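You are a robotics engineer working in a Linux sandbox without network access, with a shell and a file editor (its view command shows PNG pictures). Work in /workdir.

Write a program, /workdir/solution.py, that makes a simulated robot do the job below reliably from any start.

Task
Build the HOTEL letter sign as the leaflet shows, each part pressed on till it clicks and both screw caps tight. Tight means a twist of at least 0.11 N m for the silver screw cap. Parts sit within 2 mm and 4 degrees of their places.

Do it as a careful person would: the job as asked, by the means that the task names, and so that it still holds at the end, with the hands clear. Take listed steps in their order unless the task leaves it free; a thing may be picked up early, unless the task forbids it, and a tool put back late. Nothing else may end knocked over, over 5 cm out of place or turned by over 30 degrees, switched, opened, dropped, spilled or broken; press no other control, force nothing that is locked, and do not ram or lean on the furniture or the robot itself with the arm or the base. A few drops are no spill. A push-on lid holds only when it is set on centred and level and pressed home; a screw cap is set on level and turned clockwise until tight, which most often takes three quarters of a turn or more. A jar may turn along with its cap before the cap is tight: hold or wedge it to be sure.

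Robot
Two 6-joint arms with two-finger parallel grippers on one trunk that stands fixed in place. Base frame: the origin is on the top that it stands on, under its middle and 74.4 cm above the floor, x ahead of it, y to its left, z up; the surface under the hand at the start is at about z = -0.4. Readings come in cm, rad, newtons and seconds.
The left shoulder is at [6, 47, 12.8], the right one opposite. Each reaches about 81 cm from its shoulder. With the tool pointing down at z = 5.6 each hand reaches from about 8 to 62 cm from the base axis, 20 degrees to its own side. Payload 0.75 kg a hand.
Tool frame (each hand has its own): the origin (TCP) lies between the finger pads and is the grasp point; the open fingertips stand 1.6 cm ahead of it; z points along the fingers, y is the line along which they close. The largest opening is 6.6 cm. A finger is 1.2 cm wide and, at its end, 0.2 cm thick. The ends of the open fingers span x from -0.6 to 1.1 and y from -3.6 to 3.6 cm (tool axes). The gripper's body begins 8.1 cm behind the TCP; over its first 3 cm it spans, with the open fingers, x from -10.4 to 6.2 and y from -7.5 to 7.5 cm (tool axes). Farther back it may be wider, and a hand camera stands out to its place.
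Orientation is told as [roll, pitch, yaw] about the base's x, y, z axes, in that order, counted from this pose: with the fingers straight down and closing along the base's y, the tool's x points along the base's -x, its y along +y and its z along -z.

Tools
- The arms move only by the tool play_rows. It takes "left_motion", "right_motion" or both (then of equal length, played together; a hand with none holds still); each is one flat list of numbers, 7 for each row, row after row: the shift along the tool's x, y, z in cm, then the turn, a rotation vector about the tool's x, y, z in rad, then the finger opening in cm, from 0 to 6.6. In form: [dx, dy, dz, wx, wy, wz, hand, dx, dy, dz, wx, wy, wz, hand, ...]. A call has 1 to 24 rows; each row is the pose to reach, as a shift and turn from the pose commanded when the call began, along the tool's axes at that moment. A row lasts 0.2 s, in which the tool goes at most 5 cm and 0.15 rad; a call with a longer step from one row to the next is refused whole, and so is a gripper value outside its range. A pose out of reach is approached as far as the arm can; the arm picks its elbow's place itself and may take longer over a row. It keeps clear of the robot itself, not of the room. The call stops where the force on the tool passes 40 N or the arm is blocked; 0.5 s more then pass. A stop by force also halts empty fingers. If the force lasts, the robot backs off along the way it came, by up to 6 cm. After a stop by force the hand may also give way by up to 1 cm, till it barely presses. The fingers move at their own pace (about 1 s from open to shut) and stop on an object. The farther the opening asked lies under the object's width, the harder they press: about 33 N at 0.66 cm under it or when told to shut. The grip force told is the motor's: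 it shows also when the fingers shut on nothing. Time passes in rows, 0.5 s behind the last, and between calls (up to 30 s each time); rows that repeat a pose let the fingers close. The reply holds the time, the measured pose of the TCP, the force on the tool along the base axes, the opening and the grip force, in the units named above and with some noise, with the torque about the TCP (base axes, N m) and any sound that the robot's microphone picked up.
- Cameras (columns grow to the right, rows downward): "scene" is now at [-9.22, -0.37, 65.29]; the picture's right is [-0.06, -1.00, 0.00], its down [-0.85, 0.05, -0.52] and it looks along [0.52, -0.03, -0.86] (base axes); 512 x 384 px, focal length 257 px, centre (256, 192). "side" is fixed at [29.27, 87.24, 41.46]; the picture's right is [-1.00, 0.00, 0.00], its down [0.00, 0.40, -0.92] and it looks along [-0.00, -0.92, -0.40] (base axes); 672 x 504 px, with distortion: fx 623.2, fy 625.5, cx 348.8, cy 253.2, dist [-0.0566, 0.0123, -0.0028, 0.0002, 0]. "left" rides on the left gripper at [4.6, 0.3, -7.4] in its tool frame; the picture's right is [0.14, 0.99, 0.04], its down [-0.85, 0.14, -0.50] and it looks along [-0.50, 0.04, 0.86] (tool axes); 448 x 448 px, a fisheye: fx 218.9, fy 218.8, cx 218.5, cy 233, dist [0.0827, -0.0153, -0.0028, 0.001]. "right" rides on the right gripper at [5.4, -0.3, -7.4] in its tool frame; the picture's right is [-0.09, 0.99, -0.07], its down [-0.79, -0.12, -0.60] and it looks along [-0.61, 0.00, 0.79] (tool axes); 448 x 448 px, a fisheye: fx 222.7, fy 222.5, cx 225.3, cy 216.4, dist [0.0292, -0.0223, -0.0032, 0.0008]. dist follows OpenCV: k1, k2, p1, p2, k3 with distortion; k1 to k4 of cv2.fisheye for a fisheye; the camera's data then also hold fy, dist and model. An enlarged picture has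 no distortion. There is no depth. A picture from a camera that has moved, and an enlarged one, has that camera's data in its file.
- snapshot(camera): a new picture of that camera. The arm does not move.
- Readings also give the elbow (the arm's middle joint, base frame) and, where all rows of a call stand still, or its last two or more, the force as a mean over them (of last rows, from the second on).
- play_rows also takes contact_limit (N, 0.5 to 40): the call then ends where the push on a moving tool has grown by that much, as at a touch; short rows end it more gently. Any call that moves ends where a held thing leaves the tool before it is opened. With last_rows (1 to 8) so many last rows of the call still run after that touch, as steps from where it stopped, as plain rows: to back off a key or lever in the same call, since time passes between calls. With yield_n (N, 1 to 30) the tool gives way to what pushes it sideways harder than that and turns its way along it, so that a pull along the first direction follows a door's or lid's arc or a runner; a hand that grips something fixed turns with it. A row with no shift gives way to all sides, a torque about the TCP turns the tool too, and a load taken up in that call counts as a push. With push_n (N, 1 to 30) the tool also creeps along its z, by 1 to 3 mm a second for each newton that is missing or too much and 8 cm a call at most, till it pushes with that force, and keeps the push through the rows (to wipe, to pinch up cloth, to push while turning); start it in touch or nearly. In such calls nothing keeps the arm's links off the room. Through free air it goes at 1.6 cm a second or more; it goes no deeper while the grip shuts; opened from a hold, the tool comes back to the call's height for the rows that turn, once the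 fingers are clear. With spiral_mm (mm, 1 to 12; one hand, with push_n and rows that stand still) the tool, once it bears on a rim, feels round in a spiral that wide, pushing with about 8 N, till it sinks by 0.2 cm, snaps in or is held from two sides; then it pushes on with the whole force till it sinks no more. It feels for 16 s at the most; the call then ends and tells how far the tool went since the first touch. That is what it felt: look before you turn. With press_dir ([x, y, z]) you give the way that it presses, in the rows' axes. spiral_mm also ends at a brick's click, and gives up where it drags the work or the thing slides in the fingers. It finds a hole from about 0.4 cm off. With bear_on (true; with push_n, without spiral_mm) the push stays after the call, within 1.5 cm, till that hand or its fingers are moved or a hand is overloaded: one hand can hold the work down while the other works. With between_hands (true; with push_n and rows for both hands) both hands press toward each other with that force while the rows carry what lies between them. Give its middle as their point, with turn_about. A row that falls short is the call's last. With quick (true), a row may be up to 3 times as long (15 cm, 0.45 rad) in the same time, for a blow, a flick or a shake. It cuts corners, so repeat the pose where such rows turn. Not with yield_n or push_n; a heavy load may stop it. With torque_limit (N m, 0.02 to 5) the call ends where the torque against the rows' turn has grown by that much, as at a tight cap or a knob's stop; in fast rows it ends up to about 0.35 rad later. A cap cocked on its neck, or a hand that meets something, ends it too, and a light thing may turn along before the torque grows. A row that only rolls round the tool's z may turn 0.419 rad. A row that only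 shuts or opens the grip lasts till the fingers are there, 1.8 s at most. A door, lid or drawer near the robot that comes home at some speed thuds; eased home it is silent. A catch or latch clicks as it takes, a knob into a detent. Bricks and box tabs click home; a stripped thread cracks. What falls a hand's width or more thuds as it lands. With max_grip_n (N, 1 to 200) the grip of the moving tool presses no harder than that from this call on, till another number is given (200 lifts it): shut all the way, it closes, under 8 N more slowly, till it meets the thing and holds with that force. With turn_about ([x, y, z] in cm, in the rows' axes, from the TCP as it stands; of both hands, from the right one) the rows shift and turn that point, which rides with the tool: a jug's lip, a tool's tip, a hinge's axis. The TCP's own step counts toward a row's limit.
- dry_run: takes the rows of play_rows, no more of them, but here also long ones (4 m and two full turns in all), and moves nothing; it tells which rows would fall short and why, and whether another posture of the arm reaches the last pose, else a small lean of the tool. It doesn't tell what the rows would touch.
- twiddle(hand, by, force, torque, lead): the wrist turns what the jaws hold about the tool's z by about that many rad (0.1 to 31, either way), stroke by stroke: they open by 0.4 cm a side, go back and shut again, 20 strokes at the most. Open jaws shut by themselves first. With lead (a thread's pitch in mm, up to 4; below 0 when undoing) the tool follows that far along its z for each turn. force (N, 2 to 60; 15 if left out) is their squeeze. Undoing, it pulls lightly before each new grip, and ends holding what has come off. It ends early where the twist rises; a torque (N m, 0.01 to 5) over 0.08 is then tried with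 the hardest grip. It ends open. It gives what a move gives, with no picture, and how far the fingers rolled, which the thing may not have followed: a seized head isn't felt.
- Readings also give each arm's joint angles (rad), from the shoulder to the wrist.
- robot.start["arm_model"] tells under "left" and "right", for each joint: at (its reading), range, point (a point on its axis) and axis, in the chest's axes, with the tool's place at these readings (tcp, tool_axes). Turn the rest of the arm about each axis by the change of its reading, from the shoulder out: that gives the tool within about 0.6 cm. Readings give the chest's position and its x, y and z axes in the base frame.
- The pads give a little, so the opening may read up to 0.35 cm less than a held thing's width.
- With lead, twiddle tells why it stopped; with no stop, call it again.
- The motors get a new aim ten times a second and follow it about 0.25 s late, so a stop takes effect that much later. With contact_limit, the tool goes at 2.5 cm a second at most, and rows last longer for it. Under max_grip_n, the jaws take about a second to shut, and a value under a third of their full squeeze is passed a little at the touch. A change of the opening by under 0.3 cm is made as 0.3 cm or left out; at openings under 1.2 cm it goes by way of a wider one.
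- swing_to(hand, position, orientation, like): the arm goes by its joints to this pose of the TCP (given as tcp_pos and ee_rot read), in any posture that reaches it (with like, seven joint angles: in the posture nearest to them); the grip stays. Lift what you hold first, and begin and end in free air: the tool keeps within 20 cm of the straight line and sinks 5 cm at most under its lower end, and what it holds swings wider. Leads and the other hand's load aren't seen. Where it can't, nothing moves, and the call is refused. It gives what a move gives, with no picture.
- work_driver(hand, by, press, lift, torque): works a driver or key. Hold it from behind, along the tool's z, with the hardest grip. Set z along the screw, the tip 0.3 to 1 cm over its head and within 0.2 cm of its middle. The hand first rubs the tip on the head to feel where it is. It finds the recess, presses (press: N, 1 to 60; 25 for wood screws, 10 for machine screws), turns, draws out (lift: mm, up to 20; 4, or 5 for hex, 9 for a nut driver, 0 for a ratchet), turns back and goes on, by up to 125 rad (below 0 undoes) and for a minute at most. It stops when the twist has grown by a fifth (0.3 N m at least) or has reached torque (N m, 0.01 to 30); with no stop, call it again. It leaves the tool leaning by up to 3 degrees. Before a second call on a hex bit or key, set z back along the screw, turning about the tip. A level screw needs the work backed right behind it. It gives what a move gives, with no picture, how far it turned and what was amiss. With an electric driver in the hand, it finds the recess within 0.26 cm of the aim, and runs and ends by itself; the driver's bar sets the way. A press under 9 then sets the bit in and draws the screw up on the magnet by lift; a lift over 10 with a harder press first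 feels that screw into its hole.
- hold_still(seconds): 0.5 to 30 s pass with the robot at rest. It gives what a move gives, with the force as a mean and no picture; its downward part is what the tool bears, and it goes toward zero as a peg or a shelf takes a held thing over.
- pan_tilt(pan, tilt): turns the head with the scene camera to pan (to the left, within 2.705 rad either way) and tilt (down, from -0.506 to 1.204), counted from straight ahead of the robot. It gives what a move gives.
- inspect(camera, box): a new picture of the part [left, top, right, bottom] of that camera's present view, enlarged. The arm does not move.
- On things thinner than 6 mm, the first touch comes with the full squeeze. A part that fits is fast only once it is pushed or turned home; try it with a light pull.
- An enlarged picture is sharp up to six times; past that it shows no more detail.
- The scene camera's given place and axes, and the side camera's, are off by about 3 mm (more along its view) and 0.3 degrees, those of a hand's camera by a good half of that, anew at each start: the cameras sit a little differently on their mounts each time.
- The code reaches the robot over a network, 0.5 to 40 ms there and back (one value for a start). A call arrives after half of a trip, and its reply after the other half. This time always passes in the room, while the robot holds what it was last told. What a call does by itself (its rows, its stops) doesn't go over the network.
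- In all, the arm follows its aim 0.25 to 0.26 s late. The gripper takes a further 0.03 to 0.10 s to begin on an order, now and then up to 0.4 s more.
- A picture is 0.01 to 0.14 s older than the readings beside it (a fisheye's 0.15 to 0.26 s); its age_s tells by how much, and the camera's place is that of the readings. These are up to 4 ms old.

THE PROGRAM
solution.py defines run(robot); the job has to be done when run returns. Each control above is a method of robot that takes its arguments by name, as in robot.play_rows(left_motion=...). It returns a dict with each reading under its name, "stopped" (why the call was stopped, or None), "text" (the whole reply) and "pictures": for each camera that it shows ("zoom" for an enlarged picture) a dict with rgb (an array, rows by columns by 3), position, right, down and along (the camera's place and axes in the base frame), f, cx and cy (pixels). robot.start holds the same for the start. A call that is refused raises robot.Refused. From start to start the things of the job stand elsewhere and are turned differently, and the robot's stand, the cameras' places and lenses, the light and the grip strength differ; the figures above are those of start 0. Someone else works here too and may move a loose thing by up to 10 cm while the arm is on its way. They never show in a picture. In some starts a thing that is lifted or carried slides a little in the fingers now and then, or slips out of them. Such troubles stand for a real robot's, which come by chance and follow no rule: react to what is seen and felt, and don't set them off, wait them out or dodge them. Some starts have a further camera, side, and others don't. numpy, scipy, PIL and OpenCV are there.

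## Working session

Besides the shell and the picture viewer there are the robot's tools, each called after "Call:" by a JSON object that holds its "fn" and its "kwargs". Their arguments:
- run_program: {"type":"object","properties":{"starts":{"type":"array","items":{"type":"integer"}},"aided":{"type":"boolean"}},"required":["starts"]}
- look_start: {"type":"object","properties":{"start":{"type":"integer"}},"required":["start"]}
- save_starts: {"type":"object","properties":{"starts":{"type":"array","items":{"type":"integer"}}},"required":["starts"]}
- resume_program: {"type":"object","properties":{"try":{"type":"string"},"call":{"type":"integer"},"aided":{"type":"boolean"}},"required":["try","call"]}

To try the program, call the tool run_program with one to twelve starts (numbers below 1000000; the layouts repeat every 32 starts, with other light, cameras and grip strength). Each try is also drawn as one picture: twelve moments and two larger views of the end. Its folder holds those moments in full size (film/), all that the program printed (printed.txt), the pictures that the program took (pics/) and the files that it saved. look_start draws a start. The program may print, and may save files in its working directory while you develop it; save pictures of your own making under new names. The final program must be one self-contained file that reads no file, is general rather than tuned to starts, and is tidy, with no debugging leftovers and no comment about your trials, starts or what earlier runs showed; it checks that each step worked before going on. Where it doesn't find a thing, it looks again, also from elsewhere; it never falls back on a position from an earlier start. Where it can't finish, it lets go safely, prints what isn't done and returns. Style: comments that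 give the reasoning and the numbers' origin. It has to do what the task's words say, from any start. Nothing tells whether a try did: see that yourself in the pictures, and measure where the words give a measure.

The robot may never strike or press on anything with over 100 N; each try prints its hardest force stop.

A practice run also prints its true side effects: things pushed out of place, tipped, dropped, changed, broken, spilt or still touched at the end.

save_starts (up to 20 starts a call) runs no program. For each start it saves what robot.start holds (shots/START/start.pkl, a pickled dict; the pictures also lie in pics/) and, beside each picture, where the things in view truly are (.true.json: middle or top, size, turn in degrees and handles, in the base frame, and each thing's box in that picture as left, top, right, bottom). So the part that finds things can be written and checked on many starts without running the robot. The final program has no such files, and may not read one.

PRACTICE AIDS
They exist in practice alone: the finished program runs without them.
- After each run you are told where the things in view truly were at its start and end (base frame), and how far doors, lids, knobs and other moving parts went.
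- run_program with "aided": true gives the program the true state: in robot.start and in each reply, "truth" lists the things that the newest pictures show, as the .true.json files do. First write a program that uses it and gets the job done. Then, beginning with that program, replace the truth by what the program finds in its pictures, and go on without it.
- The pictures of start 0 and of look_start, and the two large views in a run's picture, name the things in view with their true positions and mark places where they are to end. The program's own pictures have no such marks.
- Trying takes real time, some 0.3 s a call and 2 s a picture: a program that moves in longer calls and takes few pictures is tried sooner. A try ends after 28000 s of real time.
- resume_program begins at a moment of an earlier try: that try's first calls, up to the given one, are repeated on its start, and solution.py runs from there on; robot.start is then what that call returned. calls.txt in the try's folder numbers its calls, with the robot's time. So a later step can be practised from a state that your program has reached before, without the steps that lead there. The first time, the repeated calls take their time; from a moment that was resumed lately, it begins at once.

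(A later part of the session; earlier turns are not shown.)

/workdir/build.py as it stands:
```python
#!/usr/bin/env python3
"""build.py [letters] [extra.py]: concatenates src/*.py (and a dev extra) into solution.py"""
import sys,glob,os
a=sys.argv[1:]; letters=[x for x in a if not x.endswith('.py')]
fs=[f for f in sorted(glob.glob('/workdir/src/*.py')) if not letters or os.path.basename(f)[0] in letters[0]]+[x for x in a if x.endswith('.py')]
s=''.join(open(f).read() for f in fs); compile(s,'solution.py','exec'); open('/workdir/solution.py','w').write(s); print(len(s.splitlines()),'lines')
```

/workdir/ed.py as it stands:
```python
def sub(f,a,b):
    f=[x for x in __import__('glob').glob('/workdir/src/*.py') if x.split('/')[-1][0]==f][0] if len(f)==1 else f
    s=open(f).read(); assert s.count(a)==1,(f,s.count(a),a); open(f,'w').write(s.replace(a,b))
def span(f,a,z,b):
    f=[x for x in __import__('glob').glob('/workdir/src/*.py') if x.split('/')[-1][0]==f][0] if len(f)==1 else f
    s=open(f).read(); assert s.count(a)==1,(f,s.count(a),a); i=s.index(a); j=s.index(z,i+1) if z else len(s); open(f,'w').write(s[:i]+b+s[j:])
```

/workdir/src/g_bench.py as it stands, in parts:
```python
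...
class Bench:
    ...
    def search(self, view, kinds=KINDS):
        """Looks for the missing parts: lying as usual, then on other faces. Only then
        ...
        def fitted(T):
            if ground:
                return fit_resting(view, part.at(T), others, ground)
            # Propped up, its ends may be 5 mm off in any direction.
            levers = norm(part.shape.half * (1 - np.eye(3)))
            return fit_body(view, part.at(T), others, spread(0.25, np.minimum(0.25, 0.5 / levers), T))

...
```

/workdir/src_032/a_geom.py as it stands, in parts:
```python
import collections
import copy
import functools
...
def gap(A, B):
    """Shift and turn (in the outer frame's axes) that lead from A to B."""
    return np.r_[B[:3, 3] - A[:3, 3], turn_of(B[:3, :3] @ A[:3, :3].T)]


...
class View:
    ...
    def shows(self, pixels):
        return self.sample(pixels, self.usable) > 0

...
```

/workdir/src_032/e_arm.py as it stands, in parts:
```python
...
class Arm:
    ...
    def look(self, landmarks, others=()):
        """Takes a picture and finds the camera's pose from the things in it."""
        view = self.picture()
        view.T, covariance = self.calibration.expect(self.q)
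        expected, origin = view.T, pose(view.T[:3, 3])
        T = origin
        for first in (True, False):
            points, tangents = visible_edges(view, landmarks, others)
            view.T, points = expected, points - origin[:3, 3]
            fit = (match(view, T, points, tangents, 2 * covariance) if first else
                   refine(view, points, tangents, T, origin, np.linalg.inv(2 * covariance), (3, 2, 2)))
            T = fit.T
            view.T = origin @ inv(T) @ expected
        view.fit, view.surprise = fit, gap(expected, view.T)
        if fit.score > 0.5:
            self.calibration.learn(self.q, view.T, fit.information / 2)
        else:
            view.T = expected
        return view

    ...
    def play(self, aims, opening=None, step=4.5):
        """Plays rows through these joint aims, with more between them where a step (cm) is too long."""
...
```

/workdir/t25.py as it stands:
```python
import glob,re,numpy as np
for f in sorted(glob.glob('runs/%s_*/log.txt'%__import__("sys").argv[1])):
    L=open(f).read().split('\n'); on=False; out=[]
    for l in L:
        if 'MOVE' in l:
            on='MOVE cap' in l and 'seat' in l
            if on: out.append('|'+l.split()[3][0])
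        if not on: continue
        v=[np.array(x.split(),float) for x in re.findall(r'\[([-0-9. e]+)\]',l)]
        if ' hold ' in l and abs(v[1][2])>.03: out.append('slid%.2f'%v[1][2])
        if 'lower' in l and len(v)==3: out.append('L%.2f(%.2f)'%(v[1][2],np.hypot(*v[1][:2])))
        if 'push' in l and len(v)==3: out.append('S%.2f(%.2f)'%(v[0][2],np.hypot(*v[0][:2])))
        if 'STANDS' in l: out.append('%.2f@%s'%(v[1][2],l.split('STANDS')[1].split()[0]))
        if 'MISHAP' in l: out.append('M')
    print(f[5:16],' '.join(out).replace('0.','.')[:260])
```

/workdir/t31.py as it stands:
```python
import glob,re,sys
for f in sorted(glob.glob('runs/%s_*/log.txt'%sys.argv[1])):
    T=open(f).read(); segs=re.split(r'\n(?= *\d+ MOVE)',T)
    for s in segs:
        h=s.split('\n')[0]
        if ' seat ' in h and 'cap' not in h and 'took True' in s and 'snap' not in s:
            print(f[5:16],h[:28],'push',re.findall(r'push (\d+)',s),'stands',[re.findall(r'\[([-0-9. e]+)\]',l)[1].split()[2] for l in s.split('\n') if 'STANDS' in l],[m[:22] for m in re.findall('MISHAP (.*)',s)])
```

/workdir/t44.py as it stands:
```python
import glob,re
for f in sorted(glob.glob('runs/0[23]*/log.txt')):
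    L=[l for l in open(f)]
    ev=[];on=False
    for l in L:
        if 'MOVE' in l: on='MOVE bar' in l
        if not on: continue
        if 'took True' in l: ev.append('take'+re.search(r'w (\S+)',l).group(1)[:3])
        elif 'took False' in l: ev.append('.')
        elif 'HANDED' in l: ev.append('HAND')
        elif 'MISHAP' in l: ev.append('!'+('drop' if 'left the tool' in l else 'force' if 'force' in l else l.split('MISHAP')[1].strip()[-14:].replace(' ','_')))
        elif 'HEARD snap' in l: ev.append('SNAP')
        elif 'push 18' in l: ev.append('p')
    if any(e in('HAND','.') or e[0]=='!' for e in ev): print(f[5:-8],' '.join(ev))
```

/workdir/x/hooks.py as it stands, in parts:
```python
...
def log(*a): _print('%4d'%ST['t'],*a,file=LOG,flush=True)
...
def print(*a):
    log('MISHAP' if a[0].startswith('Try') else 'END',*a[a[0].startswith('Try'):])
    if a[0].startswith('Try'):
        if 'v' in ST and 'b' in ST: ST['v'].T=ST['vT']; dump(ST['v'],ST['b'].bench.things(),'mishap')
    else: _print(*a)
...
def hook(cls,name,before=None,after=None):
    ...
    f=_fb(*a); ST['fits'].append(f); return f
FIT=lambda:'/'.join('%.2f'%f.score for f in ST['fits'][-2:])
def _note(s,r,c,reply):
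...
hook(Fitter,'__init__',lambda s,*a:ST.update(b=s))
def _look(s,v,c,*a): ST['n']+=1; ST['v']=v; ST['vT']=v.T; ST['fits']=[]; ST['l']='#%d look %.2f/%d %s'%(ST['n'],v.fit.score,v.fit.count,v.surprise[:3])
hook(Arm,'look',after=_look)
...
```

```bash
cd /workdir && python3 - <<'E'
from ed import *
sub('e','''        view.fit, view.surprise = fit, gap(expected, view.T)
''','')
sub('x/hooks.py',"v.fit.score,v.fit.count,v.surprise[:3])","ST['last'].score,ST['last'].count,gap(ST['exp'],v.T)[:3])")
sub('x/hooks.py',"FIT=lambda","""_rf=refine
def refine(*a):
    ST['last']=_rf(*a); return ST['last']
hook(Calibration,'expect',after=lambda s,r,c,q:ST.update(exp=r[0]))
FIT=lambda""")
sub('a','import collections\n','''"""Builds the HOTEL letter sign, in the order that its leaflet shows.

The plate lies in its stops. Five light modules go into its slots, LEDs up; the
five white letter blocks over the modules; the yellow faces onto the blocks'
pegs; the red bar into the groove; and the two screw caps onto the studs.

- Finding: the scene camera's enlarged pictures are joined to one, in which the
  outlines of the plate and the parts are sought and fitted.
- Reaching: the arms' readings are off by degrees, the seats have 0.3 mm of play.
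  So each picture of a hand camera is also used to calibrate that arm.
- Fitting: a part is lowered onto its seat, stirred until it sinks in, let go,
  and pressed with the fingertips. It counts as done when its click is heard,
  a cap when the twist has risen.
- Mishaps: each step is checked. When a check fails, the robot sets down what it
  holds, looks over the bench anew, and goes on from what it sees there.
"""

import collections
''')
E
./build.py x/hooks.py
```

```text
2337 lines
```

Call:
{"fn": "run_program", "kwargs": {"starts": [121,115,120,116,97,99,100,95,126,96,98,101]}}

```text
start 121: the program ran to its end; ended at 1257 s after 727 calls; force stops 0; side effects: none; picture: runs/033_start121/film.png
truly, at the start (base frame, cm): grey light module middle [42.8, 34.1, 0.8], turned 57.0 degrees; grey light module middle [46.7, 25.6, 0.8], turned 25.0 degrees; grey light module middle [46.2, 16.5, 0.8], turned -77.0 degrees; grey light module middle [44.5, 7.5, 0.8], turned -178.0 degrees; grey light module middle [49.4, -3.3, 0.8], turned 136.0 degrees; white letter h block middle [32.3, 39.2, 1.5], turned 112.0 degrees; white letter o block middle [38.8, 1.8, 1.5], turned -41.0 degrees; white letter t block middle [39.0, 20.2, 1.5], turned 176.0 degrees; white letter e block middle [38.6, 10.3, 1.5], turned 90.0 degrees; white letter l block middle [36.1, 29.3, 1.5], turned -145.0 degrees; yellow letter h face middle [41.4, -36.5, 0.6], turned -153.0 degrees; yellow letter o face middle [38.9, -6.6, 0.6], turned -89.0 degrees; yellow letter t face middle [37.6, -22.6, 0.6], turned 31.0 degrees; yellow letter e face middle [23.5, -32.3, 0.6], turned -163.0 degrees; yellow letter l face middle [37.5, -14.3, 0.6], turned -84.0 degrees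; red light bar middle [45.4, -11.1, 0.7], turned -85.0 degrees
truly, at the end (base frame, cm): grey light module middle [26.1, 1.6, 1.5], turned 92.0 degrees; grey light module middle [26.2, -4.4, 1.5], turned -89.0 degrees; grey light module middle [25.8, 19.0, 1.5], turned 91.0 degrees; grey light module middle [25.9, 11.2, 1.5], turned -89.0 degrees; grey light module middle [26.4, -12.1, 1.5], turned 91.0 degrees; white letter h block middle [25.8, 17.1, 2.7], turned 91.0 degrees; white letter o block middle [26.0, 9.4, 2.7], turned -88.0 degrees; white letter t block middle [26.1, 1.6, 2.7], turned -89.0 degrees; white letter e block middle [26.3, -6.2, 2.7], turned -88.0 degrees; white letter l block middle [26.4, -14.0, 2.7], turned -89.0 degrees; yellow letter h face middle [25.8, 17.1, 4.0], turned 92.0 degrees; yellow letter o face middle [26.0, 9.4, 4.0], turned -88.0 degrees; yellow letter t face middle [26.1, 1.6, 4.0], turned -89.0 degrees; yellow letter e face middle [26.3, -6.2, 4.0], turned -88.0 degrees; yellow letter l face middle [26.4, -14.0, 4.0], turned -89.0 degrees; red light bar middle [19.9, 1.5, 1.7], turned 91.0 degrees
The sign is built.

start 115: the program ran to its end; ended at 1583 s after 933 calls; force stops 0; side effects: none; picture: runs/033_start115/film.png
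truly, at the start (base frame, cm): grey light module middle [43.7, 40.0, 0.6], turned 138.0 degrees; grey light module middle [44.2, 22.4, 1.5], turned 132.0 degrees; grey light module middle [47.8, 16.8, 1.5], turned -49.0 degrees; grey light module middle [46.9, 5.1, 1.5], turned -4.0 degrees; grey light module middle [49.7, -2.1, 1.5], turned 35.0 degrees; white letter h block middle [39.3, 16.6, 2.2], turned -135.0 degrees; white letter o block middle [40.1, -0.7, 2.2], turned 100.0 degrees; white letter t block middle [38.3, 8.3, 2.2], turned 82.0 degrees; white letter e block middle [51.0, 30.3, 2.0], turned -65.0 degrees; white letter l block middle [31.8, 28.3, 2.2], turned 13.0 degrees; yellow letter h face middle [41.2, -18.6, 1.3], turned 68.0 degrees; yellow letter o face middle [39.7, -9.9, 1.3], turned 77.0 degrees; yellow letter t face middle [21.6, -33.5, 1.3], turned 16.0 degrees; yellow letter e face middle [39.3, -25.3, 1.3], turned -114.0 degrees; yellow letter l face middle [39.4, -35.8, 1.3], turned 119.0 degrees; red light bar middle [48.7, -15.8, 1.4], turned 84.0 degrees
truly, at the end (base frame, cm): grey light module middle [26.7, -1.8, 2.2], turned 94.0 degrees; grey light module middle [26.1, 7.7, 2.2], turned -86.0 degrees; grey light module middle [25.6, 15.3, 2.2], turned 94.0 degrees; grey light module middle [27.5, -15.4, 2.2], turned 94.0 degrees; grey light module middle [27.0, -7.7, 2.2], turned -86.0 degrees; white letter h block middle [25.7, 13.5, 3.3], turned -86.0 degrees; white letter o block middle [26.2, 5.8, 3.3], turned 95.0 degrees; white letter t block middle [26.7, -1.8, 3.3], turned -86.0 degrees; white letter e block middle [27.2, -9.5, 3.3], turned -85.0 degrees; white letter l block middle [27.6, -17.2, 3.3],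 turned -85.0 degrees; yellow letter h face middle [25.7, 13.5, 4.7], turned 95.0 degrees; yellow letter o face middle [26.2, 5.8, 4.7], turned -85.0 degrees; yellow letter t face middle [26.7, -1.8, 4.7], turned -86.0 degrees; yellow letter e face middle [27.2, -9.5, 4.7], turned -84.0 degrees; yellow letter l face middle [27.6, -17.2, 4.7], turned -84.0 degrees; red light bar middle [20.6, -2.2, 2.4], turned 94.0 degrees
The sign is built.

start 120: the program ran to its end; ended at 1731 s after 977 calls; force stops 1, the hardest at 40 N; side effects: none; picture: runs/033_start120/film.png
truly, at the start (base frame, cm): grey light module middle [51.0, 22.0, 0.6], turned -68.0 degrees; grey light module middle [51.1, 18.6, 0.6], turned 116.0 degrees; grey light module middle [49.0, 11.2, 0.6], turned -151.0 degrees; grey light module middle [51.7, 4.8, 0.6], turned 167.0 degrees; grey light module middle [51.1, -3.4, 0.6], turned 177.0 degrees; white letter h block middle [42.4, 20.2, 1.2], turned 95.0 degrees; white letter o block middle [36.6, 31.2, 1.2], turned -116.0 degrees; white letter t block middle [42.9, -5.0, 1.2], turned -77.0 degrees; white letter e block middle [44.3, 4.0, 1.2], turned -111.0 degrees; white letter l block middle [42.3, 12.3, 1.2], turned 103.0 degrees; yellow letter h face middle [46.8, -38.6, 0.4], turned 145.0 degrees; yellow letter o face middle [42.4, -13.1, 0.4], turned -105.0 degrees; yellow letter t face middle [44.9, -19.7, 0.4], turned 94.0 degrees; yellow letter e face middle [35.5, -43.4, 0.0], turned 89.0 degrees; yellow letter l face middle [32.6, -33.2, 0.4], turned -73.0 degrees; red light bar middle [51.8, -19.7, 0.5], turned 98.0 degrees
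truly, at the end (base frame, cm): grey light module middle [29.5, 12.0, 1.2], turned 93.0 degrees; grey light module middle [30.4, -4.3, 1.2], turned 93.0 degrees; grey light module middle [29.9, 4.7, 1.2], turned -87.0 degrees; grey light module middle [31.1, -17.2, 1.2], turned -87.0 degrees; grey light module middle [30.7, -9.9, 1.2], turned 92.0 degrees; white letter h block middle [29.6, 10.3, 2.3], turned 93.0 degrees; white letter o block middle [30.0, 3.0, 2.3], turned -87.0 degrees; white letter t block middle [30.4, -4.3, 2.3], turned -87.0 degrees; white letter e block middle [30.8, -11.6, 2.3], turned -88.0 degrees; white letter l block middle [31.2, -18.9, 2.3], turned -87.0 degrees; yellow letter h face middle [29.6, 10.3, 3.6], turned -87.0 degrees; yellow letter o face middle [30.0, 3.0, 3.6], turned -88.0 degrees; yellow letter t face middle [30.4, -4.3, 3.6], turned -87.0 degrees; yellow letter e face middle [30.8, -11.6, 3.6], turned -88.0 degrees; yellow letter l face middle [31.2, -18.9, 3.6], turned -87.0 degrees; red light bar middle [24.6, -4.6, 1.4], turned 93.0 degrees
The sign is built.

start 116: the program ran to its end; ended at 1475 s after 832 calls; force stops 0; side effects: none; picture: runs/033_start116/film.png
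truly, at the start (base frame, cm): grey light module middle [26.2, 37.0, 0.2], turned 86.0 degrees; grey light module middle [41.2, 21.2, 1.0], turned 26.0 degrees; grey light module middle [43.3, 12.2, 1.0], turned -116.0 degrees; grey light module middle [44.8, 7.3, 1.0], turned 176.0 degrees; grey light module middle [42.1, 16.6, 1.0], turned -112.0 degrees; white letter h block middle [34.4, 7.0, 1.6], turned -87.0 degrees; white letter o block middle [26.0, 28.7, 1.6], turned -149.0 degrees; white letter t block middle [37.6, 36.0, 1.6], turned -148.0 degrees; white letter e block middle [33.1, 16.7, 1.6], turned 20.0 degrees; white letter l block middle [35.1, -1.1, 1.6], turned 87.0 degrees; yellow letter h face middle [35.8, -9.2, 0.8], turned 96.0 degrees; yellow letter o face middle [37.0, -18.0, 0.8], turned 64.0 degrees; yellow letter t face middle [42.3, -39.3, 0.6], turned 31.0 degrees; yellow letter e face middle [24.1, -42.1, 0.5], turned 125.0 degrees; yellow letter l face middle [25.1, -33.0, 0.8], turned -5.0 degrees; red light bar middle [45.8, -16.2, 0.9], turned 97.0 degrees
truly, at the end (base frame, cm): grey light module middle [22.3, 7.1, 1.7], turned 94.0 degrees; grey light module middle [23.1, -2.1, 1.7], turned -86.0 degrees; grey light module middle [24.1, -15.2, 1.7], turned -85.0 degrees; grey light module middle [23.5, -7.7, 1.7], turned -85.0 degrees; grey light module middle [21.7, 14.5, 1.7], turned 95.0 degrees; white letter h block middle [21.8, 12.8, 2.8], turned -85.0 degrees; white letter o block middle [22.5, 5.4, 2.8], turned -85.0 degrees; white letter t block middle [23.1, -2.1, 2.8], turned -86.0 degrees; white letter e block middle [23.7, -9.5, 2.8], turned -84.0 degrees; white letter l block middle [24.3, -16.9, 2.8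], turned -85.0 degrees; yellow letter h face middle [21.8, 12.8, 4.1], turned 95.0 degrees; yellow letter o face middle [22.5, 5.4, 4.1], turned -85.0 degrees; yellow letter t face middle [23.1, -2.1, 4.1], turned -86.0 degrees; yellow letter e face middle [23.7, -9.5, 4.1], turned -84.0 degrees; yellow letter l face middle [24.3, -16.9, 4.1], turned -85.0 degrees; red light bar middle [17.2, -2.6, 1.8], turned 95.0 degrees
The sign is built.

start 97: the program ran to its end; ended at 1711 s after 973 calls; force stops 1, the hardest at 40 N; side effects: none; picture: runs/033_start97/film.png
truly, at the start (base frame, cm): grey light module middle [50.1, 25.4, 1.0], turned 109.0 degrees; grey light module middle [41.7, 15.7, 1.0], turned -76.0 degrees; grey light module middle [46.6, 7.0, 1.0], turned -76.0 degrees; grey light module middle [47.0, 13.5, 1.0], turned -95.0 degrees; grey light module middle [49.9, -8.5, 1.0], turned -135.0 degrees; white letter h block middle [40.9, 2.6, 1.7], turned -53.0 degrees; white letter o block middle [41.4, -6.1, 1.7], turned -73.0 degrees; white letter t block middle [43.6, 30.6, 1.7], turned 82.0 degrees; white letter e block middle [37.0, 22.4, 1.7], turned 176.0 degrees; white letter l block middle [40.5, 9.2, 1.7], turned -95.0 degrees; yellow letter h face middle [38.0, -15.2, 0.9], turned 9.0 degrees; yellow letter o face middle [44.9, -39.7, 0.9], turned -69.0 degrees; yellow letter t face middle [42.3, -31.2, 0.9], turned 108.0 degrees; yellow letter e face middle [41.6, -24.4, 0.9], turned 102.0 degrees; yellow letter l face middle [25.5, -39.8, 0.9], turned -62.0 degrees; red light bar middle [51.2, -21.4, 1.0], turned -94.0 degrees
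truly, at the end (base frame, cm): grey light module middle [28.3, -12.5, 1.8], turned 91.0 degrees; grey light module middle [27.9, 10.0, 1.8], turned 91.0 degrees; grey light module middle [28.1, 2.5, 1.8], turned -89.0 degrees; grey light module middle [28.2, -6.7, 1.8], turned 91.0 degrees; grey light module middle [28.5, -20.0, 1.8], turned 91.0 degrees; white letter h block middle [28.0, 8.3, 2.9], turned 91.0 degrees; white letter o block middle [28.1, 0.8, 2.9], turned -89.0 degrees; white letter t block middle [28.2, -6.7, 2.9], turned -89.0 degrees; white letter e block middle [28.4, -14.2, 2.9], turned -89.0 degrees; white letter l block middle [28.5, -21.7, 2.9], turned -89.0 degrees; yellow letter h face middle [28.0, 8.3, 4.2], turned -89.0 degrees; yellow letter o face middle [28.1, 0.8, 4.2], turned -89.0 degrees; yellow letter t face middle [28.2, -6.7, 4.2], turned -89.0 degrees; yellow letter e face middle [28.4, -14.2, 4.2], turned -89.0 degrees; yellow letter l face middle [28.5, -21.7, 4.2], turned -90.0 degrees; red light bar middle [22.3, -6.9, 1.9], turned 91.0 degrees
The sign is built.

start 99: the program ran to its end; ended at 1447 s after 885 calls; force stops 0; side effects: none; picture: runs/033_start99/film.png
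truly, at the start (base frame, cm): grey light module middle [51.7, 33.0, 0.8], turned -18.0 degrees; grey light module middle [50.9, 20.5, 0.8], turned 17.0 degrees; grey light module middle [50.6, 13.9, 0.8], turned 136.0 degrees; grey light module middle [48.6, 6.7, 0.8], turned 91.0 degrees; grey light module middle [49.7, 3.0, 0.8], turned -156.0 degrees; white letter h block middle [40.1, 27.5, 1.4], turned 98.0 degrees; white letter o block middle [40.2, 9.4, 1.4], turned -108.0 degrees; white letter t block middle [34.9, 36.6, 1.4], turned -64.0 degrees; white letter e block middle [42.5, 19.0, 1.4], turned -98.0 degrees; white letter l block middle [39.4, 1.4, 1.4], turned 84.0 degrees; yellow letter h face middle [36.1, -32.3, 0.6], turned 67.0 degrees; yellow letter o face middle [39.7, -6.0, 0.6], turned -110.0 degrees; yellow letter t face middle [38.4, -22.2, 0.6], turned 132.0 degrees; yellow letter e face middle [22.8, -36.0, 0.6], turned -51.0 degrees; yellow letter l face middle [40.0, -13.4, 0.6], turned -97.0 degrees; red light bar middle [47.6, -9.4, 0.7], turned -87.0 degrees
truly, at the end (base frame, cm): grey light module middle [28.3, 1.0, 1.5], turned -93.0 degrees; grey light module middle [28.1, -4.6, 1.5], turned 87.0 degrees; grey light module middle [28.9, 17.6, 1.5], turned -92.0 degrees; grey light module middle [28.7, 10.2, 1.5], turned -93.0 degrees; grey light module middle [27.9, -12.0, 1.5], turned 88.0 degrees; white letter h block middle [28.8, 15.8, 2.5], turned 88.0 degrees; white letter o block middle [28.6, 8.4, 2.5], turned -93.0 degrees; white letter t block middle [28.3, 1.0, 2.5], turned -94.0 degrees; white letter e block middle [28.1, -6.4, 2.5], turned -93.0 degrees; white letter l block middle [27.8, -13.8, 2.5],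 turned -92.0 degrees; yellow letter h face middle [28.8, 15.8, 3.8], turned -93.0 degrees; yellow letter o face middle [28.6, 8.4, 3.8], turned 87.0 degrees; yellow letter t face middle [28.3, 1.0, 3.8], turned -94.0 degrees; yellow letter e face middle [28.1, -6.4, 3.8], turned -93.0 degrees; yellow letter l face middle [27.8, -13.8, 3.8], turned -92.0 degrees; red light bar middle [22.5, 1.2, 1.6], turned 88.0 degrees
The sign is built.

start 100: the program ran to its end; ended at 1401 s after 795 calls; force stops 0; side effects: none; picture: runs/033_start100/film.png
truly, at the start (base frame, cm): grey light module middle [41.5, 19.1, 1.4], turned 130.0 degrees; grey light module middle [50.5, 17.3, 1.4], turned 1.0 degrees; grey light module middle [50.6, 12.3, 1.4], turned -114.0 degrees; grey light module middle [50.3, 3.5, 1.4], turned 53.0 degrees; grey light module middle [50.2, -0.5, 1.4], turned 42.0 degrees; white letter h block middle [42.5, 3.8, 2.0], turned 12.0 degrees; white letter o block middle [43.9, -4.5, 2.0], turned 86.0 degrees; white letter t block middle [40.9, 32.9, 2.0], turned -176.0 degrees; white letter e block middle [51.5, 37.1, 1.2], turned -140.0 degrees; white letter l block middle [39.2, 11.4, 2.0], turned 116.0 degrees; yellow letter h face middle [46.1, -41.5, 1.0], turned -137.0 degrees; yellow letter o face middle [42.8, -19.3, 1.2], turned -79.0 degrees; yellow letter t face middle [41.8, -12.1, 1.2], turned 91.0 degrees; yellow letter e face middle [29.9, -40.8, 1.2], turned -67.0 degrees; yellow letter l face middle [44.9, -29.4, 1.2], turned -95.0 degrees; red light bar middle [50.8, -18.3, 1.3], turned -80.0 degrees
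truly, at the end (base frame, cm): grey light module middle [29.1, 11.0, 2.1], turned 95.0 degrees; grey light module middle [29.7, 3.8, 2.1], turned -84.0 degrees; grey light module middle [31.1, -10.6, 2.1], turned -84.0 degrees; grey light module middle [31.8, -17.8, 2.1], turned -84.0 degrees; grey light module middle [30.6, -5.1, 2.1], turned 96.0 degrees; white letter h block middle [29.2, 9.3, 3.1], turned -84.0 degrees; white letter o block middle [29.9, 2.1, 3.1], turned -85.0 degrees; white letter t block middle [30.6, -5.1, 3.1], turned -84.0 degrees; white letter e block middle [31.3, -12.3, 3.1], turned -84.0 degrees; white letter l block middle [32.0, -19.5, 3.1], turned -84.0 degrees; yellow letter h face middle [29.2, 9.3, 4.4], turned 97.0 degrees; yellow letter o face middle [29.9, 2.1, 4.4], turned -84.0 degrees; yellow letter t face middle [30.6, -5.1, 4.4], turned -83.0 degrees; yellow letter e face middle [31.3, -12.3, 4.4], turned -83.0 degrees; yellow letter l face middle [32.0, -19.5, 4.4], turned -84.0 degrees; red light bar middle [24.9, -5.7, 2.2], turned 96.0 degrees
The sign is built.

start 95: the program ran to its end; ended at 1335 s after 755 calls; force stops 0; side effects: none; picture: runs/033_start95/film.png
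truly, at the start (base frame, cm): grey light module middle [52.8, 28.3, 0.5], turned -116.0 degrees; grey light module middle [45.7, 22.8, 1.4], turned 10.0 degrees; grey light module middle [44.4, 12.5, 1.4], turned 64.0 degrees; grey light module middle [45.8, 4.9, 1.4], turned 117.0 degrees; grey light module middle [48.0, -4.6, 1.4], turned 7.0 degrees; white letter h block middle [38.5, 7.4, 1.9], turned 91.0 degrees; white letter o block middle [36.0, 33.6, 1.9], turned -156.0 degrees; white letter t block middle [48.0, 35.2, 1.9], turned -132.0 degrees; white letter e block middle [38.6, 17.4, 1.9], turned 174.0 degrees; white letter l block middle [40.3, -0.6, 1.9], turned -73.0 degrees; yellow letter h face middle [38.8, -8.7, 1.1], turned -96.0 degrees; yellow letter o face middle [35.4, -36.8, 1.1], turned -92.0 degrees; yellow letter t face middle [40.0, -17.9, 1.1], turned -6.0 degrees; yellow letter e face middle [17.6, -31.3, 1.1], turned 97.0 degrees; yellow letter l face middle [39.3, -26.9, 1.1], turned 86.0 degrees; red light bar middle [47.9, -16.5, 1.2], turned -80.0 degrees
truly, at the end (base frame, cm): grey light module middle [26.8, -6.5, 2.0], turned 91.0 degrees; grey light module middle [26.6, 8.3, 2.0], turned -89.0 degrees; grey light module middle [26.7, -0.9, 2.0], turned 91.0 degrees; grey light module middle [26.4, 15.7, 2.0], turned -89.0 degrees; grey light module middle [27.0, -13.9, 2.0], turned 92.0 degrees; white letter h block middle [26.5, 13.9, 3.1], turned 92.0 degrees; white letter o block middle [26.6, 6.5, 3.1], turned -88.0 degrees; white letter t block middle [26.7, -0.9, 3.1], turned -88.0 degrees; white letter e block middle [26.9, -8.3, 3.1], turned -88.0 degrees; white letter l block middle [27.0, -15.7, 3.1],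 turned -88.0 degrees; yellow letter h face middle [26.5, 13.9, 4.4], turned 92.0 degrees; yellow letter o face middle [26.6, 6.5, 4.4], turned 92.0 degrees; yellow letter t face middle [26.7, -0.9, 4.4], turned -88.0 degrees; yellow letter e face middle [26.9, -8.3, 4.4], turned -87.0 degrees; yellow letter l face middle [27.0, -15.7, 4.4], turned -88.0 degrees; red light bar middle [20.9, -1.0, 2.1], turned 91.0 degrees
The sign is built.

start 126: the program ran to its end; ended at 1372 s after 791 calls; force stops 0; side effects: none; picture: runs/033_start126/film.png
truly, at the start (base frame, cm): grey light module middle [47.3, 32.6, 1.1], turned -119.0 degrees; grey light module middle [45.7, 19.3, 1.1], turned 134.0 degrees; grey light module middle [49.8, 10.4, 1.1], turned 132.0 degrees; grey light module middle [51.3, -9.4, 1.1], turned -128.0 degrees; grey light module middle [52.0, -3.2, 1.1], turned -77.0 degrees; white letter h block middle [40.9, 11.2, 1.7], turned 57.0 degrees; white letter o block middle [40.0, -4.1, 1.7], turned 130.0 degrees; white letter t block middle [40.5, 4.0, 1.7], turned 78.0 degrees; white letter e block middle [53.5, 25.7, 1.4], turned 21.0 degrees; white letter l block middle [35.8, 23.5, 1.7], turned -37.0 degrees; yellow letter h face middle [42.7, -21.7, 0.9], turned 84.0 degrees; yellow letter o face middle [40.9, -13.0, 0.9], turned -90.0 degrees; yellow letter t face middle [42.4, -30.6, 0.9], turned 98.0 degrees; yellow letter e face middle [43.9, -38.5, 0.9], turned -76.0 degrees; yellow letter l face middle [27.8, -35.4, 0.9], turned -53.0 degrees; red light bar middle [50.6, -25.8, 1.0], turned -82.0 degrees
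truly, at the end (base frame, cm): grey light module middle [27.2, 11.5, 1.8], turned -85.0 degrees; grey light module middle [28.0, 3.8, 1.8], turned -84.0 degrees; grey light module middle [29.7, -11.4, 1.8], turned 96.0 degrees; grey light module middle [30.5, -19.0, 1.8], turned 96.0 degrees; grey light module middle [29.0, -5.6, 1.8], turned 96.0 degrees; white letter h block middle [27.4, 9.6, 2.9], turned 95.0 degrees; white letter o block middle [28.2, 2.0, 2.9], turned 96.0 degrees; white letter t block middle [29.0, -5.6, 2.9], turned -84.0 degrees; white letter e block middle [29.9, -13.2, 2.9], turned -84.0 degrees; white letter l block middle [30.7, -20.9, 2.9], turned -84.0 degrees; yellow letter h face middle [27.4, 9.6, 4.3], turned -86.0 degrees; yellow letter o face middle [28.2, 2.0, 4.3], turned -84.0 degrees; yellow letter t face middle [29.0, -5.6, 4.3], turned -84.0 degrees; yellow letter e face middle [29.9, -13.2, 4.3], turned -84.0 degrees; yellow letter l face middle [30.7, -20.9, 4.3], turned -84.0 degrees; red light bar middle [23.0, -6.3, 1.9], turned 96.0 degrees
The sign is built.

start 96: the program ran to its end; ended at 1458 s after 829 calls; force stops 0; side effects: none; picture: runs/033_start96/film.png
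truly, at the start (base frame, cm): grey light module middle [46.6, 34.3, 1.0], turned -18.0 degrees; grey light module middle [42.9, 20.0, 1.1], turned -127.0 degrees; grey light module middle [44.8, 12.8, 1.0], turned 153.0 degrees; grey light module middle [44.3, 6.9, 1.0], turned -95.0 degrees; grey light module middle [45.4, -1.7, 1.0], turned -111.0 degrees; white letter h block middle [38.3, -3.4, 1.7], turned 92.0 degrees; white letter o block middle [32.5, 23.4, 1.7], turned 166.0 degrees; white letter t block middle [37.3, 38.5, 0.8], turned -76.0 degrees; white letter e block middle [36.1, 5.5, 1.7], turned 102.0 degrees; white letter l block middle [36.2, 14.1, 1.7], turned -54.0 degrees; yellow letter h face middle [37.9, -42.2, 0.5], turned -175.0 degrees; yellow letter o face middle [38.3, -11.6, 0.9], turned -89.0 degrees; yellow letter t face middle [24.0, -34.4, 0.9], turned -59.0 degrees; yellow letter e face middle [28.6, -42.5, 0.5], turned 111.0 degrees; yellow letter l face middle [42.5, -21.4, 0.9], turned 94.0 degrees; red light bar middle [48.6, -16.6, 1.2], turned 91.0 degrees
truly, at the end (base frame, cm): grey light module middle [25.6, -3.0, 1.8], turned 95.0 degrees; grey light module middle [24.1, 13.6, 1.8], turned 95.0 degrees; grey light module middle [24.8, 6.2, 1.8], turned 94.0 degrees; grey light module middle [26.7, -16.0, 1.8], turned 95.0 degrees; grey light module middle [26.0, -8.6, 1.8], turned 95.0 degrees; white letter h block middle [24.3, 11.8, 2.9], turned -86.0 degrees; white letter o block middle [24.9, 4.4, 2.9], turned -85.0 degrees; white letter t block middle [25.6, -3.0, 2.9], turned -86.0 degrees; white letter e block middle [26.2, -10.4, 2.9], turned -85.0 degrees; white letter l block middle [26.8, -17.8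, 2.9], turned -85.0 degrees; yellow letter h face middle [24.3, 11.8, 4.1], turned -86.0 degrees; yellow letter o face middle [24.9, 4.4, 4.1], turned -85.0 degrees; yellow letter t face middle [25.6, -3.0, 4.1], turned -86.0 degrees; yellow letter e face middle [26.2, -10.4, 4.1], turned -85.0 degrees; yellow letter l face middle [26.8, -17.8, 4.1], turned -85.0 degrees; red light bar middle [19.7, -3.5, 1.9], turned 95.0 degrees
The sign is built.

start 98: the program ran to its end; ended at 1524 s after 846 calls; force stops 0; side effects: none; picture: runs/033_start98/film.png
truly, at the start (base frame, cm): grey light module middle [49.6, 26.7, 0.9], turned 20.0 degrees; grey light module middle [50.2, 19.0, 1.1], turned -8.0 degrees; grey light module middle [53.0, 9.7, 0.9], turned -176.0 degrees; grey light module middle [52.8, -0.3, 0.9], turned 93.0 degrees; grey light module middle [51.7, -6.0, 0.9], turned -82.0 degrees; white letter h block middle [42.3, 2.9, 1.6], turned 93.0 degrees; white letter o block middle [42.7, -5.0, 1.6], turned 160.0 degrees; white letter t block middle [39.2, 30.2, 1.6], turned 132.0 degrees; white letter e block middle [42.3, 18.3, 1.6], turned -14.0 degrees; white letter l block middle [41.1, 9.9, 1.6], turned 97.0 degrees; yellow letter h face middle [46.2, -42.9, 0.5], turned 80.0 degrees; yellow letter o face middle [25.5, -39.5, 0.9], turned -105.0 degrees; yellow letter t face middle [41.9, -20.2, 0.9], turned 92.0 degrees; yellow letter e face middle [42.5, -28.7, 0.9], turned 81.0 degrees; yellow letter l face middle [44.5, -11.6, 0.9], turned 98.0 degrees; red light bar middle [51.9, -18.2, 1.2], turned -80.0 degrees
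truly, at the end (base frame, cm): grey light module middle [31.0, -5.6, 1.7], turned 93.0 degrees; grey light module middle [30.3, 10.5, 1.7], turned 93.0 degrees; grey light module middle [31.2, -11.1, 1.7], turned 92.0 degrees; grey light module middle [30.6, 3.3, 1.7], turned -87.0 degrees; grey light module middle [31.6, -18.3, 1.7], turned 93.0 degrees; white letter h block middle [30.3, 8.8, 2.8], turned -87.0 degrees; white letter o block middle [30.7, 1.6, 2.8], turned 93.0 degrees; white letter t block middle [31.0, -5.6, 2.8], turned -87.0 degrees; white letter e block middle [31.3, -12.8, 2.8], turned -87.0 degrees; white letter l block middle [31.6, -20.0, 2.8], turned -86.0 degrees; yellow letter h face middle [30.3, 8.8, 4.0], turned -88.0 degrees; yellow letter o face middle [30.7, 1.6, 4.0], turned -87.0 degrees; yellow letter t face middle [31.0, -5.6, 4.0], turned -87.0 degrees; yellow letter e face middle [31.3, -12.8, 4.0], turned -87.0 degrees; yellow letter l face middle [31.6, -20.0, 4.0], turned -86.0 degrees; red light bar middle [25.3, -5.8, 1.8], turned -87.0 degrees
The sign is built.

start 101: the program ran to its end; ended at 1376 s after 759 calls; force stops 0; side effects: none; picture: runs/033_start101/film.png
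truly, at the start (base frame, cm): grey light module middle [41.1, 40.1, 1.0], turned -3.0 degrees; grey light module middle [50.9, 22.9, 1.1], turned 132.0 degrees; grey light module middle [45.4, 18.5, 1.0], turned -173.0 degrees; grey light module middle [48.8, 13.2, 1.1], turned 64.0 degrees; grey light module middle [51.1, -0.1, 1.0], turned -85.0 degrees; white letter h block middle [40.7, 10.7, 1.7], turned 112.0 degrees; white letter o block middle [42.3, 3.8, 1.7], turned -69.0 degrees; white letter t block middle [35.1, 39.7, 1.7], turned 93.0 degrees; white letter e block middle [38.0, 28.5, 1.7], turned 109.0 degrees; white letter l block middle [40.2, 19.1, 1.7], turned -57.0 degrees; yellow letter h face middle [46.2, -36.0, 0.9], turned -2.0 degrees; yellow letter o face middle [43.3, -4.1, 0.9], turned 120.0 degrees; yellow letter t face middle [29.1, -33.3, 0.9], turned 141.0 degrees; yellow letter e face middle [43.2, -14.7, 0.9], turned 114.0 degrees; yellow letter l face middle [44.0, -22.5, 0.9], turned 51.0 degrees; red light bar middle [50.3, -12.5, 1.2], turned 94.0 degrees
truly, at the end (base frame, cm): grey light module middle [29.1, -11.9, 1.8], turned 93.0 degrees; grey light module middle [27.6, 19.0, 1.8], turned -87.0 degrees; grey light module middle [28.5, 1.7, 1.8], turned -87.0 degrees; grey light module middle [28.0, 11.3, 1.8], turned 93.0 degrees; grey light module middle [28.8, -4.2, 1.8], turned -87.0 degrees; white letter h block middle [27.7, 17.2, 2.9], turned 94.0 degrees; white letter o block middle [28.1, 9.5, 2.9], turned 93.0 degrees; white letter t block middle [28.5, 1.7, 2.9], turned -87.0 degrees; white letter e block middle [28.9, -6.0, 2.9], turned -87.0 degrees; white letter l block middle [29.2, -13.7, 2.9],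 turned -87.0 degrees; yellow letter h face middle [27.7, 17.2, 4.3], turned -86.0 degrees; yellow letter o face middle [28.1, 9.5, 4.3], turned -87.0 degrees; yellow letter t face middle [28.5, 1.7, 4.3], turned -87.0 degrees; yellow letter e face middle [28.9, -6.0, 4.3], turned -87.0 degrees; yellow letter l face middle [29.2, -13.7, 4.3], turned -87.0 degrees; red light bar middle [22.3, 1.4, 1.9], turned -87.0 degrees
The sign is built.
```

```bash
cd /workdir; ./ms 033; python3 t31.py 033; python3 t44.py | grep 033; python3 t25.py 033 | tail -30; for d in runs/033_*; do echo $d $(grep -c 'HEARD snap' $d/log.txt) $(grep -c 'HEARD.*pop' $d/log.txt) $(grep 'HEARD' $d/log.txt | grep -v 'snap\|None' | wc -l); done; ls runs/033_start121 | grep -v 'jpg\|pkl'
```

```text
100: 
101: 
115: 345 isn't where it was|581 a fitted part has come loo|671 a fitted part has come loo|
116: 
120: 264 doesn't go in|1181 l:40 N |1360 isn't where it was|
121: 
126: 478 a fitted part has come loo|895 isn't where it was|
95: 583 isn't where it was|
96: 730 has just been moved|
97: 684 has just been moved|1167 r:40 N |
98: 
99: 349 isn't in its seat|356 has to come out again|380 fingers didn't get the par|936 isn't where it was|1068 isn't in its seat|
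033_start12  188 MOVE module  right [15. push ['0', '0', '0', '0'] stands [] ["the part doesn't go in"]
033_start97 1108 MOVE bar  right [15.61  push ['2', '1', '1', '1', '18', '24', '29', '18', '24', '29', '0'] stands ['-0.03', '0.03'] ['stopped in row 4 (righ']
033_start99  297 MOVE module  right [15. push ['18', '24', '29', '0'] stands ['0.15', '-0.04'] ["the part isn't in its ", 'the part has to come o']
033_start100 take1.4 HAND SNAP p
033_start115 take1.5 HAND p p take1.0 HAND take1.5 take1.5 HAND SNAP p
033_start116 take1.5 HAND p p take1.0 HAND take1.5 HAND SNAP p
033_start120 take1.4 HAND p !force p take1.0 HAND take1.4 HAND SNAP p
033_start121 take1.6 HAND SNAP p
033_start126 . take1.5 HAND p SNAP
033_start95 take1.5 HAND SNAP p
033_start97 take1.5 HAND take1.0 p !force p take1.0 HAND take1.5 take1.5 HAND SNAP p
033_start99 take1.4 HAND !'t_in_its_seat SNAP p
033_start10 |r L.35(.05) S.31(.05) .15@.88 .22@.85 .25@.86 .25@.88 .17@.86 .06@.94 |l L.29(.03) S.27(.10) .32@.89 .24@.94 .17@.86 .11@.90 .06@.96 -.00@.90
033_start10 |l L.21(.06) S.21(.05) .28@.82 .25@.84 .12@.80 -.06@.94 |r L.25(.06) S.22(.05) .21@.90 .11@.84 .17@.86 -.03@.88
033_start11 |l L.29(.05) S.26(.05) .29@.72 .20@.84 .17@.86 .10@.82 .11@.82 |r L.31(.13) S.29(.11) .36@.79 .16@.77 .35@.80 .19@.80 .24@.85
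033_start11 |l L.32(.03) S.26(.02) .34@.83 .25@.84 .20@.86 .12@.89 .11@.85 |r L.29(.06) S.24(.09) .03@.89 .14@.85 .00@.89 .03@.86 .10@.85
033_start12 |r M |r L.70(.31) S.25(.03) .21@.81 .33@.83 .17@.81 .07@.81 .09@.74 .18@.82 |l L.70(.32) S.20(.11) .28@.79 .28@.85 .15@.87 .11@.88 .10@.75
033_start12 |l L.24(.07) S.21(.09) .30@.90 .21@.93 .14@.94 .12@.97 .05@.92 |r L.22(.09) S.20(.07) .23@.84 .09@.88 .06@.86 .10@.86
033_start12 |l L.26(.05) S.17(.08) .23@.80 .19@.78 .10@.84 .15@.87 |r L.26(.06) S.11(.08) .41@.80 .34@.78 .09@.80 .14@.77 .23@.84
033_start95 |l L.24(.05) S.20(.06) .28@.82 .17@.85 .13@.85 .04@.86 .10@.87 |r slid.26 L.24(.02) S.21(.02) .24@.88 .16@.89 .07@.87 .11@.83
033_start96 |l L.36(.06) S.28(.09) .30@.86 .20@.84 .13@.90 .03@.91 .01@.92 .01@.92 |r L.46(.11) S.37(.10) .26@.74 .33@.81 .08@.77 .00@.80 .02@.74 .23@.77
033_start97 |l L.75(.17) S.13(.13) .30@.78 .27@.78 .19@.81 .15@.81 .10@.79 |r L.25(.03) S.25(.05) .26@.89 .13@.91 .06@.94 .08@.88 .15@.85
033_start98 |l L.39(.08) S.29(.07) .27@.83 .26@.90 .18@.90 .14@.90 .09@.94 .10@.77 |r L.38(.05) S.30(.03) .30@.78 .19@.80 .13@.85 .09@.83 .11@.85 .20@.82
033_start99 |l L.85(.13) S.14(.15) .34@.76 .26@.84 .16@.86 .15@.91 .08@.83 |r L.31(.04) S.21(.06) .24@.90 .24@.85 .20@.91 .06@.88 .10@.90
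runs/033_start100 16 0 0
runs/033_start101 16 0 0
runs/033_start115 18 2 0
runs/033_start116 16 0 0
runs/033_start120 16 0 0
runs/033_start121 16 0 0
runs/033_start126 17 1 0
runs/033_start95 16 0 0
runs/033_start96 16 0 0
runs/033_start97 16 0 0
runs/033_start98 16 0 0
runs/033_start99 16 0 0
calls.txt
film
film.png
log.txt
pics
printed.txt
settle.txt
solution.py
```

View /workdir/runs/033_start120/film.png

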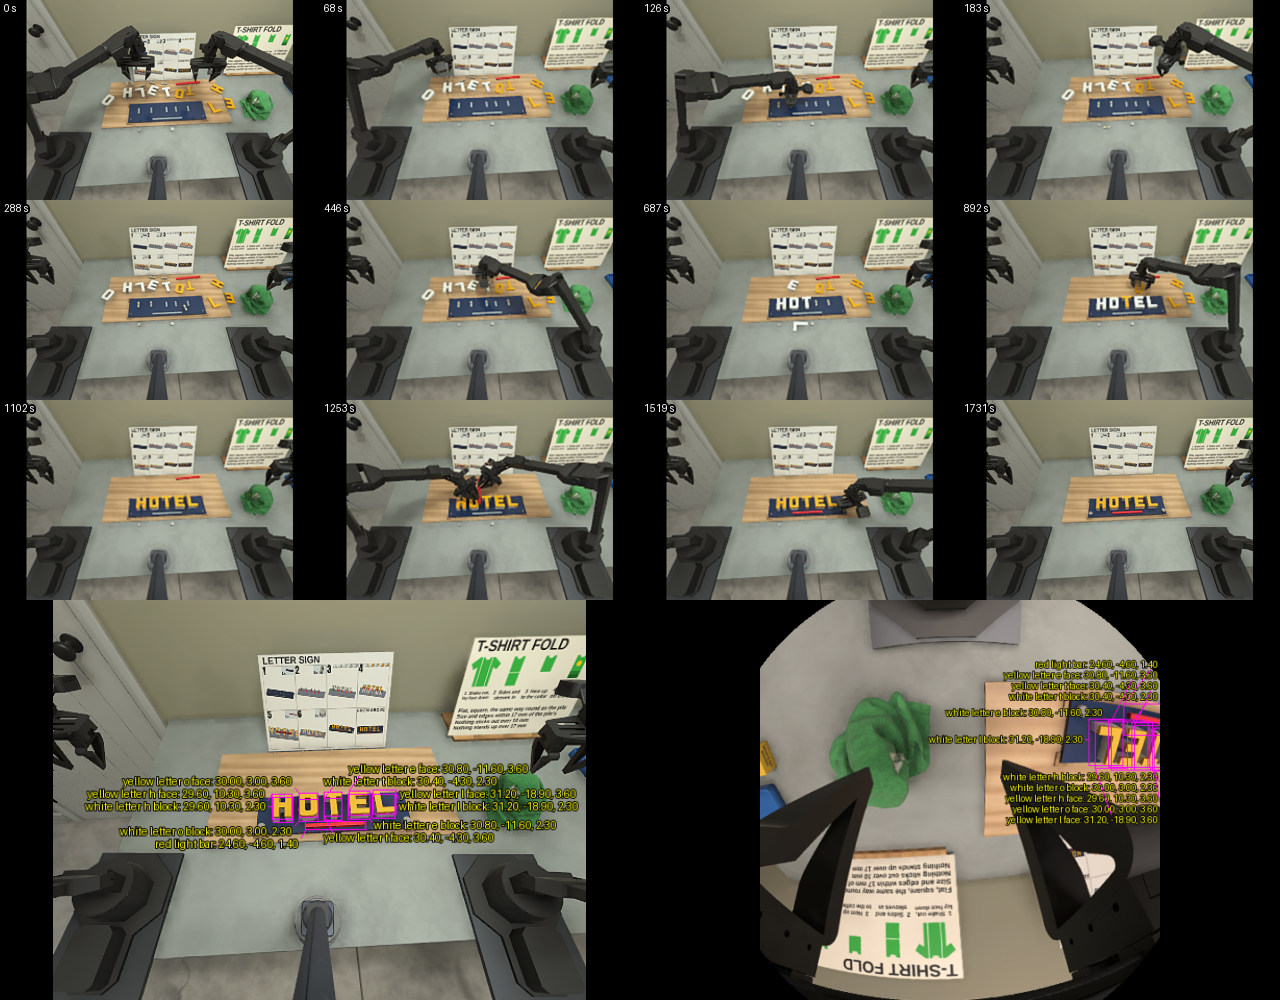

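```bash
cd /workdir && cat > t45.py <<'E'
import glob,re,sys,numpy as np
np.set_printoptions(precision=2,suppress=True,linewidth=200)
for f in sorted(glob.glob('runs/%s*/log.txt'%sys.argv[1])):
    caps=[]
    for l in open(f):
        if 'MOVE cap' in l: caps.append([])
        if 'TWIST' in l: caps[-1].append((int(l.split()[0]),np.array(re.search(r'\[(.*)\]',l).group(1).split(),float)))
    for c in caps:
        if c: print(f[5:-8],len(c),'free %.2f max %.2f'%(np.median([x[1] for x in c[:-1]] or 0),np.max([x[1] for x in c[:-1]] or 0)),'last',' '.join('%d'%round(100*x) for x in c[-1][1][-8:]))
E
python3 t45.py 033; python3 t45.py 032
```

```text
033_start100 6 free 0.07 max 0.28 last 3 -4 -2 -5 -1 5 23 29
033_start100 6 free 0.07 max 0.27 last -1 -8 -6 0 2 4 18 36
033_start101 4 free 0.07 max 0.14 last 11 14 9 8 4 14 27 28
033_start101 4 free 0.07 max 0.12 last 9 8 6 5 11 26 17 35
033_start115 5 free 0.08 max 0.14 last 7 10 12 9 20 31 18 37
033_start115 5 free 0.06 max 0.12 last 4 9 6 6 5 16 24 36
033_start116 5 free 0.06 max 0.13 last 7 5 9 21 27 16 34 23
033_start116 5 free 0.07 max 0.11 last 11 10 9 9 10 19 21 37
033_start120 6 free 0.07 max 0.24 last -6 0 1 -2 -2 4 23 35
033_start120 5 free 0.08 max 0.14 last 0 -7 -9 0 1 10 26 32
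033_start121 5 free 0.09 max 0.31 last 0 -1 -5 -4 3 3 26 24
033_start121 4 free 0.07 max 0.13 last 7 5 7 5 7 15 26 29
033_start126 4 free 0.06 max 0.15 last 14 9 5 12 13 11 23 29
033_start126 5 free 0.06 max 0.27 last 7 -3 -4 6 -6 21 16 25
033_start95 5 free 0.07 max 0.29 last 3 3 -4 -6 -3 2 -2 30
033_start95 4 free 0.06 max 0.13 last 8 4 6 9 8 20 28 32
033_start96 6 free 0.07 max 0.29 last 1 0 -3 -9 -2 3 -1 24
033_start96 6 free 0.07 max 0.25 last -5 -2 -9 -4 2 15 23 16
033_start97 5 free 0.08 max 0.26 last 26 5 1 -8 -8 3 -1 34
033_start97 5 free 0.07 max 0.16 last -6 -4 20 24 17 25 16 34
033_start98 6 free 0.08 max 0.27 last 2 1 -2 -11 23 16 24 20
033_start98 6 free 0.06 max 0.22 last 0 -1 -1 20 27 15 14 24
033_start99 5 free 0.07 max 0.13 last 9 19 23 24 22 27 21 38
033_start99 5 free 0.06 max 0.13 last 10 22 27 23 26 14 14 34
032_start103 6 free 0.06 max 0.25 last -2 0 -2 23 15 29 8 29
032_start103 6 free 0.08 max 0.27 last 27 2 0 1 -5 -7 -9 31
032_start82 4 free 0.06 max 0.11 last 8 1 11 9 10 8 21 32
032_start82 4 free 0.08 max 0.12 last 8 7 8 8 6 13 32 22
032_start83 5 free 0.07 max 0.14 last 12 6 12 8 7 4 24 43
032_start83 5 free 0.06 max 0.12 last 7 10 9 13 4 7 23 32
032_start84 5 free 0.07 max 0.14 last 8 4 8 8 13 27 21 32
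032_start84 5 free 0.08 max 0.14 last 4 26 16 30 17 29 20 33
032_start86 4 free 0.06 max 0.13 last 6 4 7 5 10 18 25 25
032_start86 4 free 0.06 max 0.15 last 8 17 23 25 25 18 30 19
032_start88 5 free 0.06 max 0.12 last 3 -4 3 8 7 22 21 32
032_start88 5 free 0.08 max 0.14 last 13 11 27 17 31 13 30 19
032_start90 5 free 0.07 max 0.14 last 10 20 18 25 24 20 22 16
032_start90 5 free 0.08 max 0.13 last -5 10 9 26 24 21 23 32
032_start91 5 free 0.08 max 0.24 last -4 3 -3 -2 5 24 24 29
032_start91 4 free 0.06 max 0.12 last 3 10 5 10 7 17 31 24
032_start92 5 free 0.06 max 0.12 last -2 11 8 15 22 14 31 23
032_start92 4 free 0.07 max 0.12 last 7 8 8 5 7 10 26 30
032_start93 5 free 0.07 max 0.25 last -7 0 1 1 20 12 29 12
032_start93 4 free 0.07 max 0.11 last 11 6 9 -1 7 21 26 29
032_start94 4 free 0.06 max 0.12 last 5 6 7 9 8 7 25 33
032_start94 4 free 0.06 max 0.11 last 4 2 9 4 4 11 26 26
```

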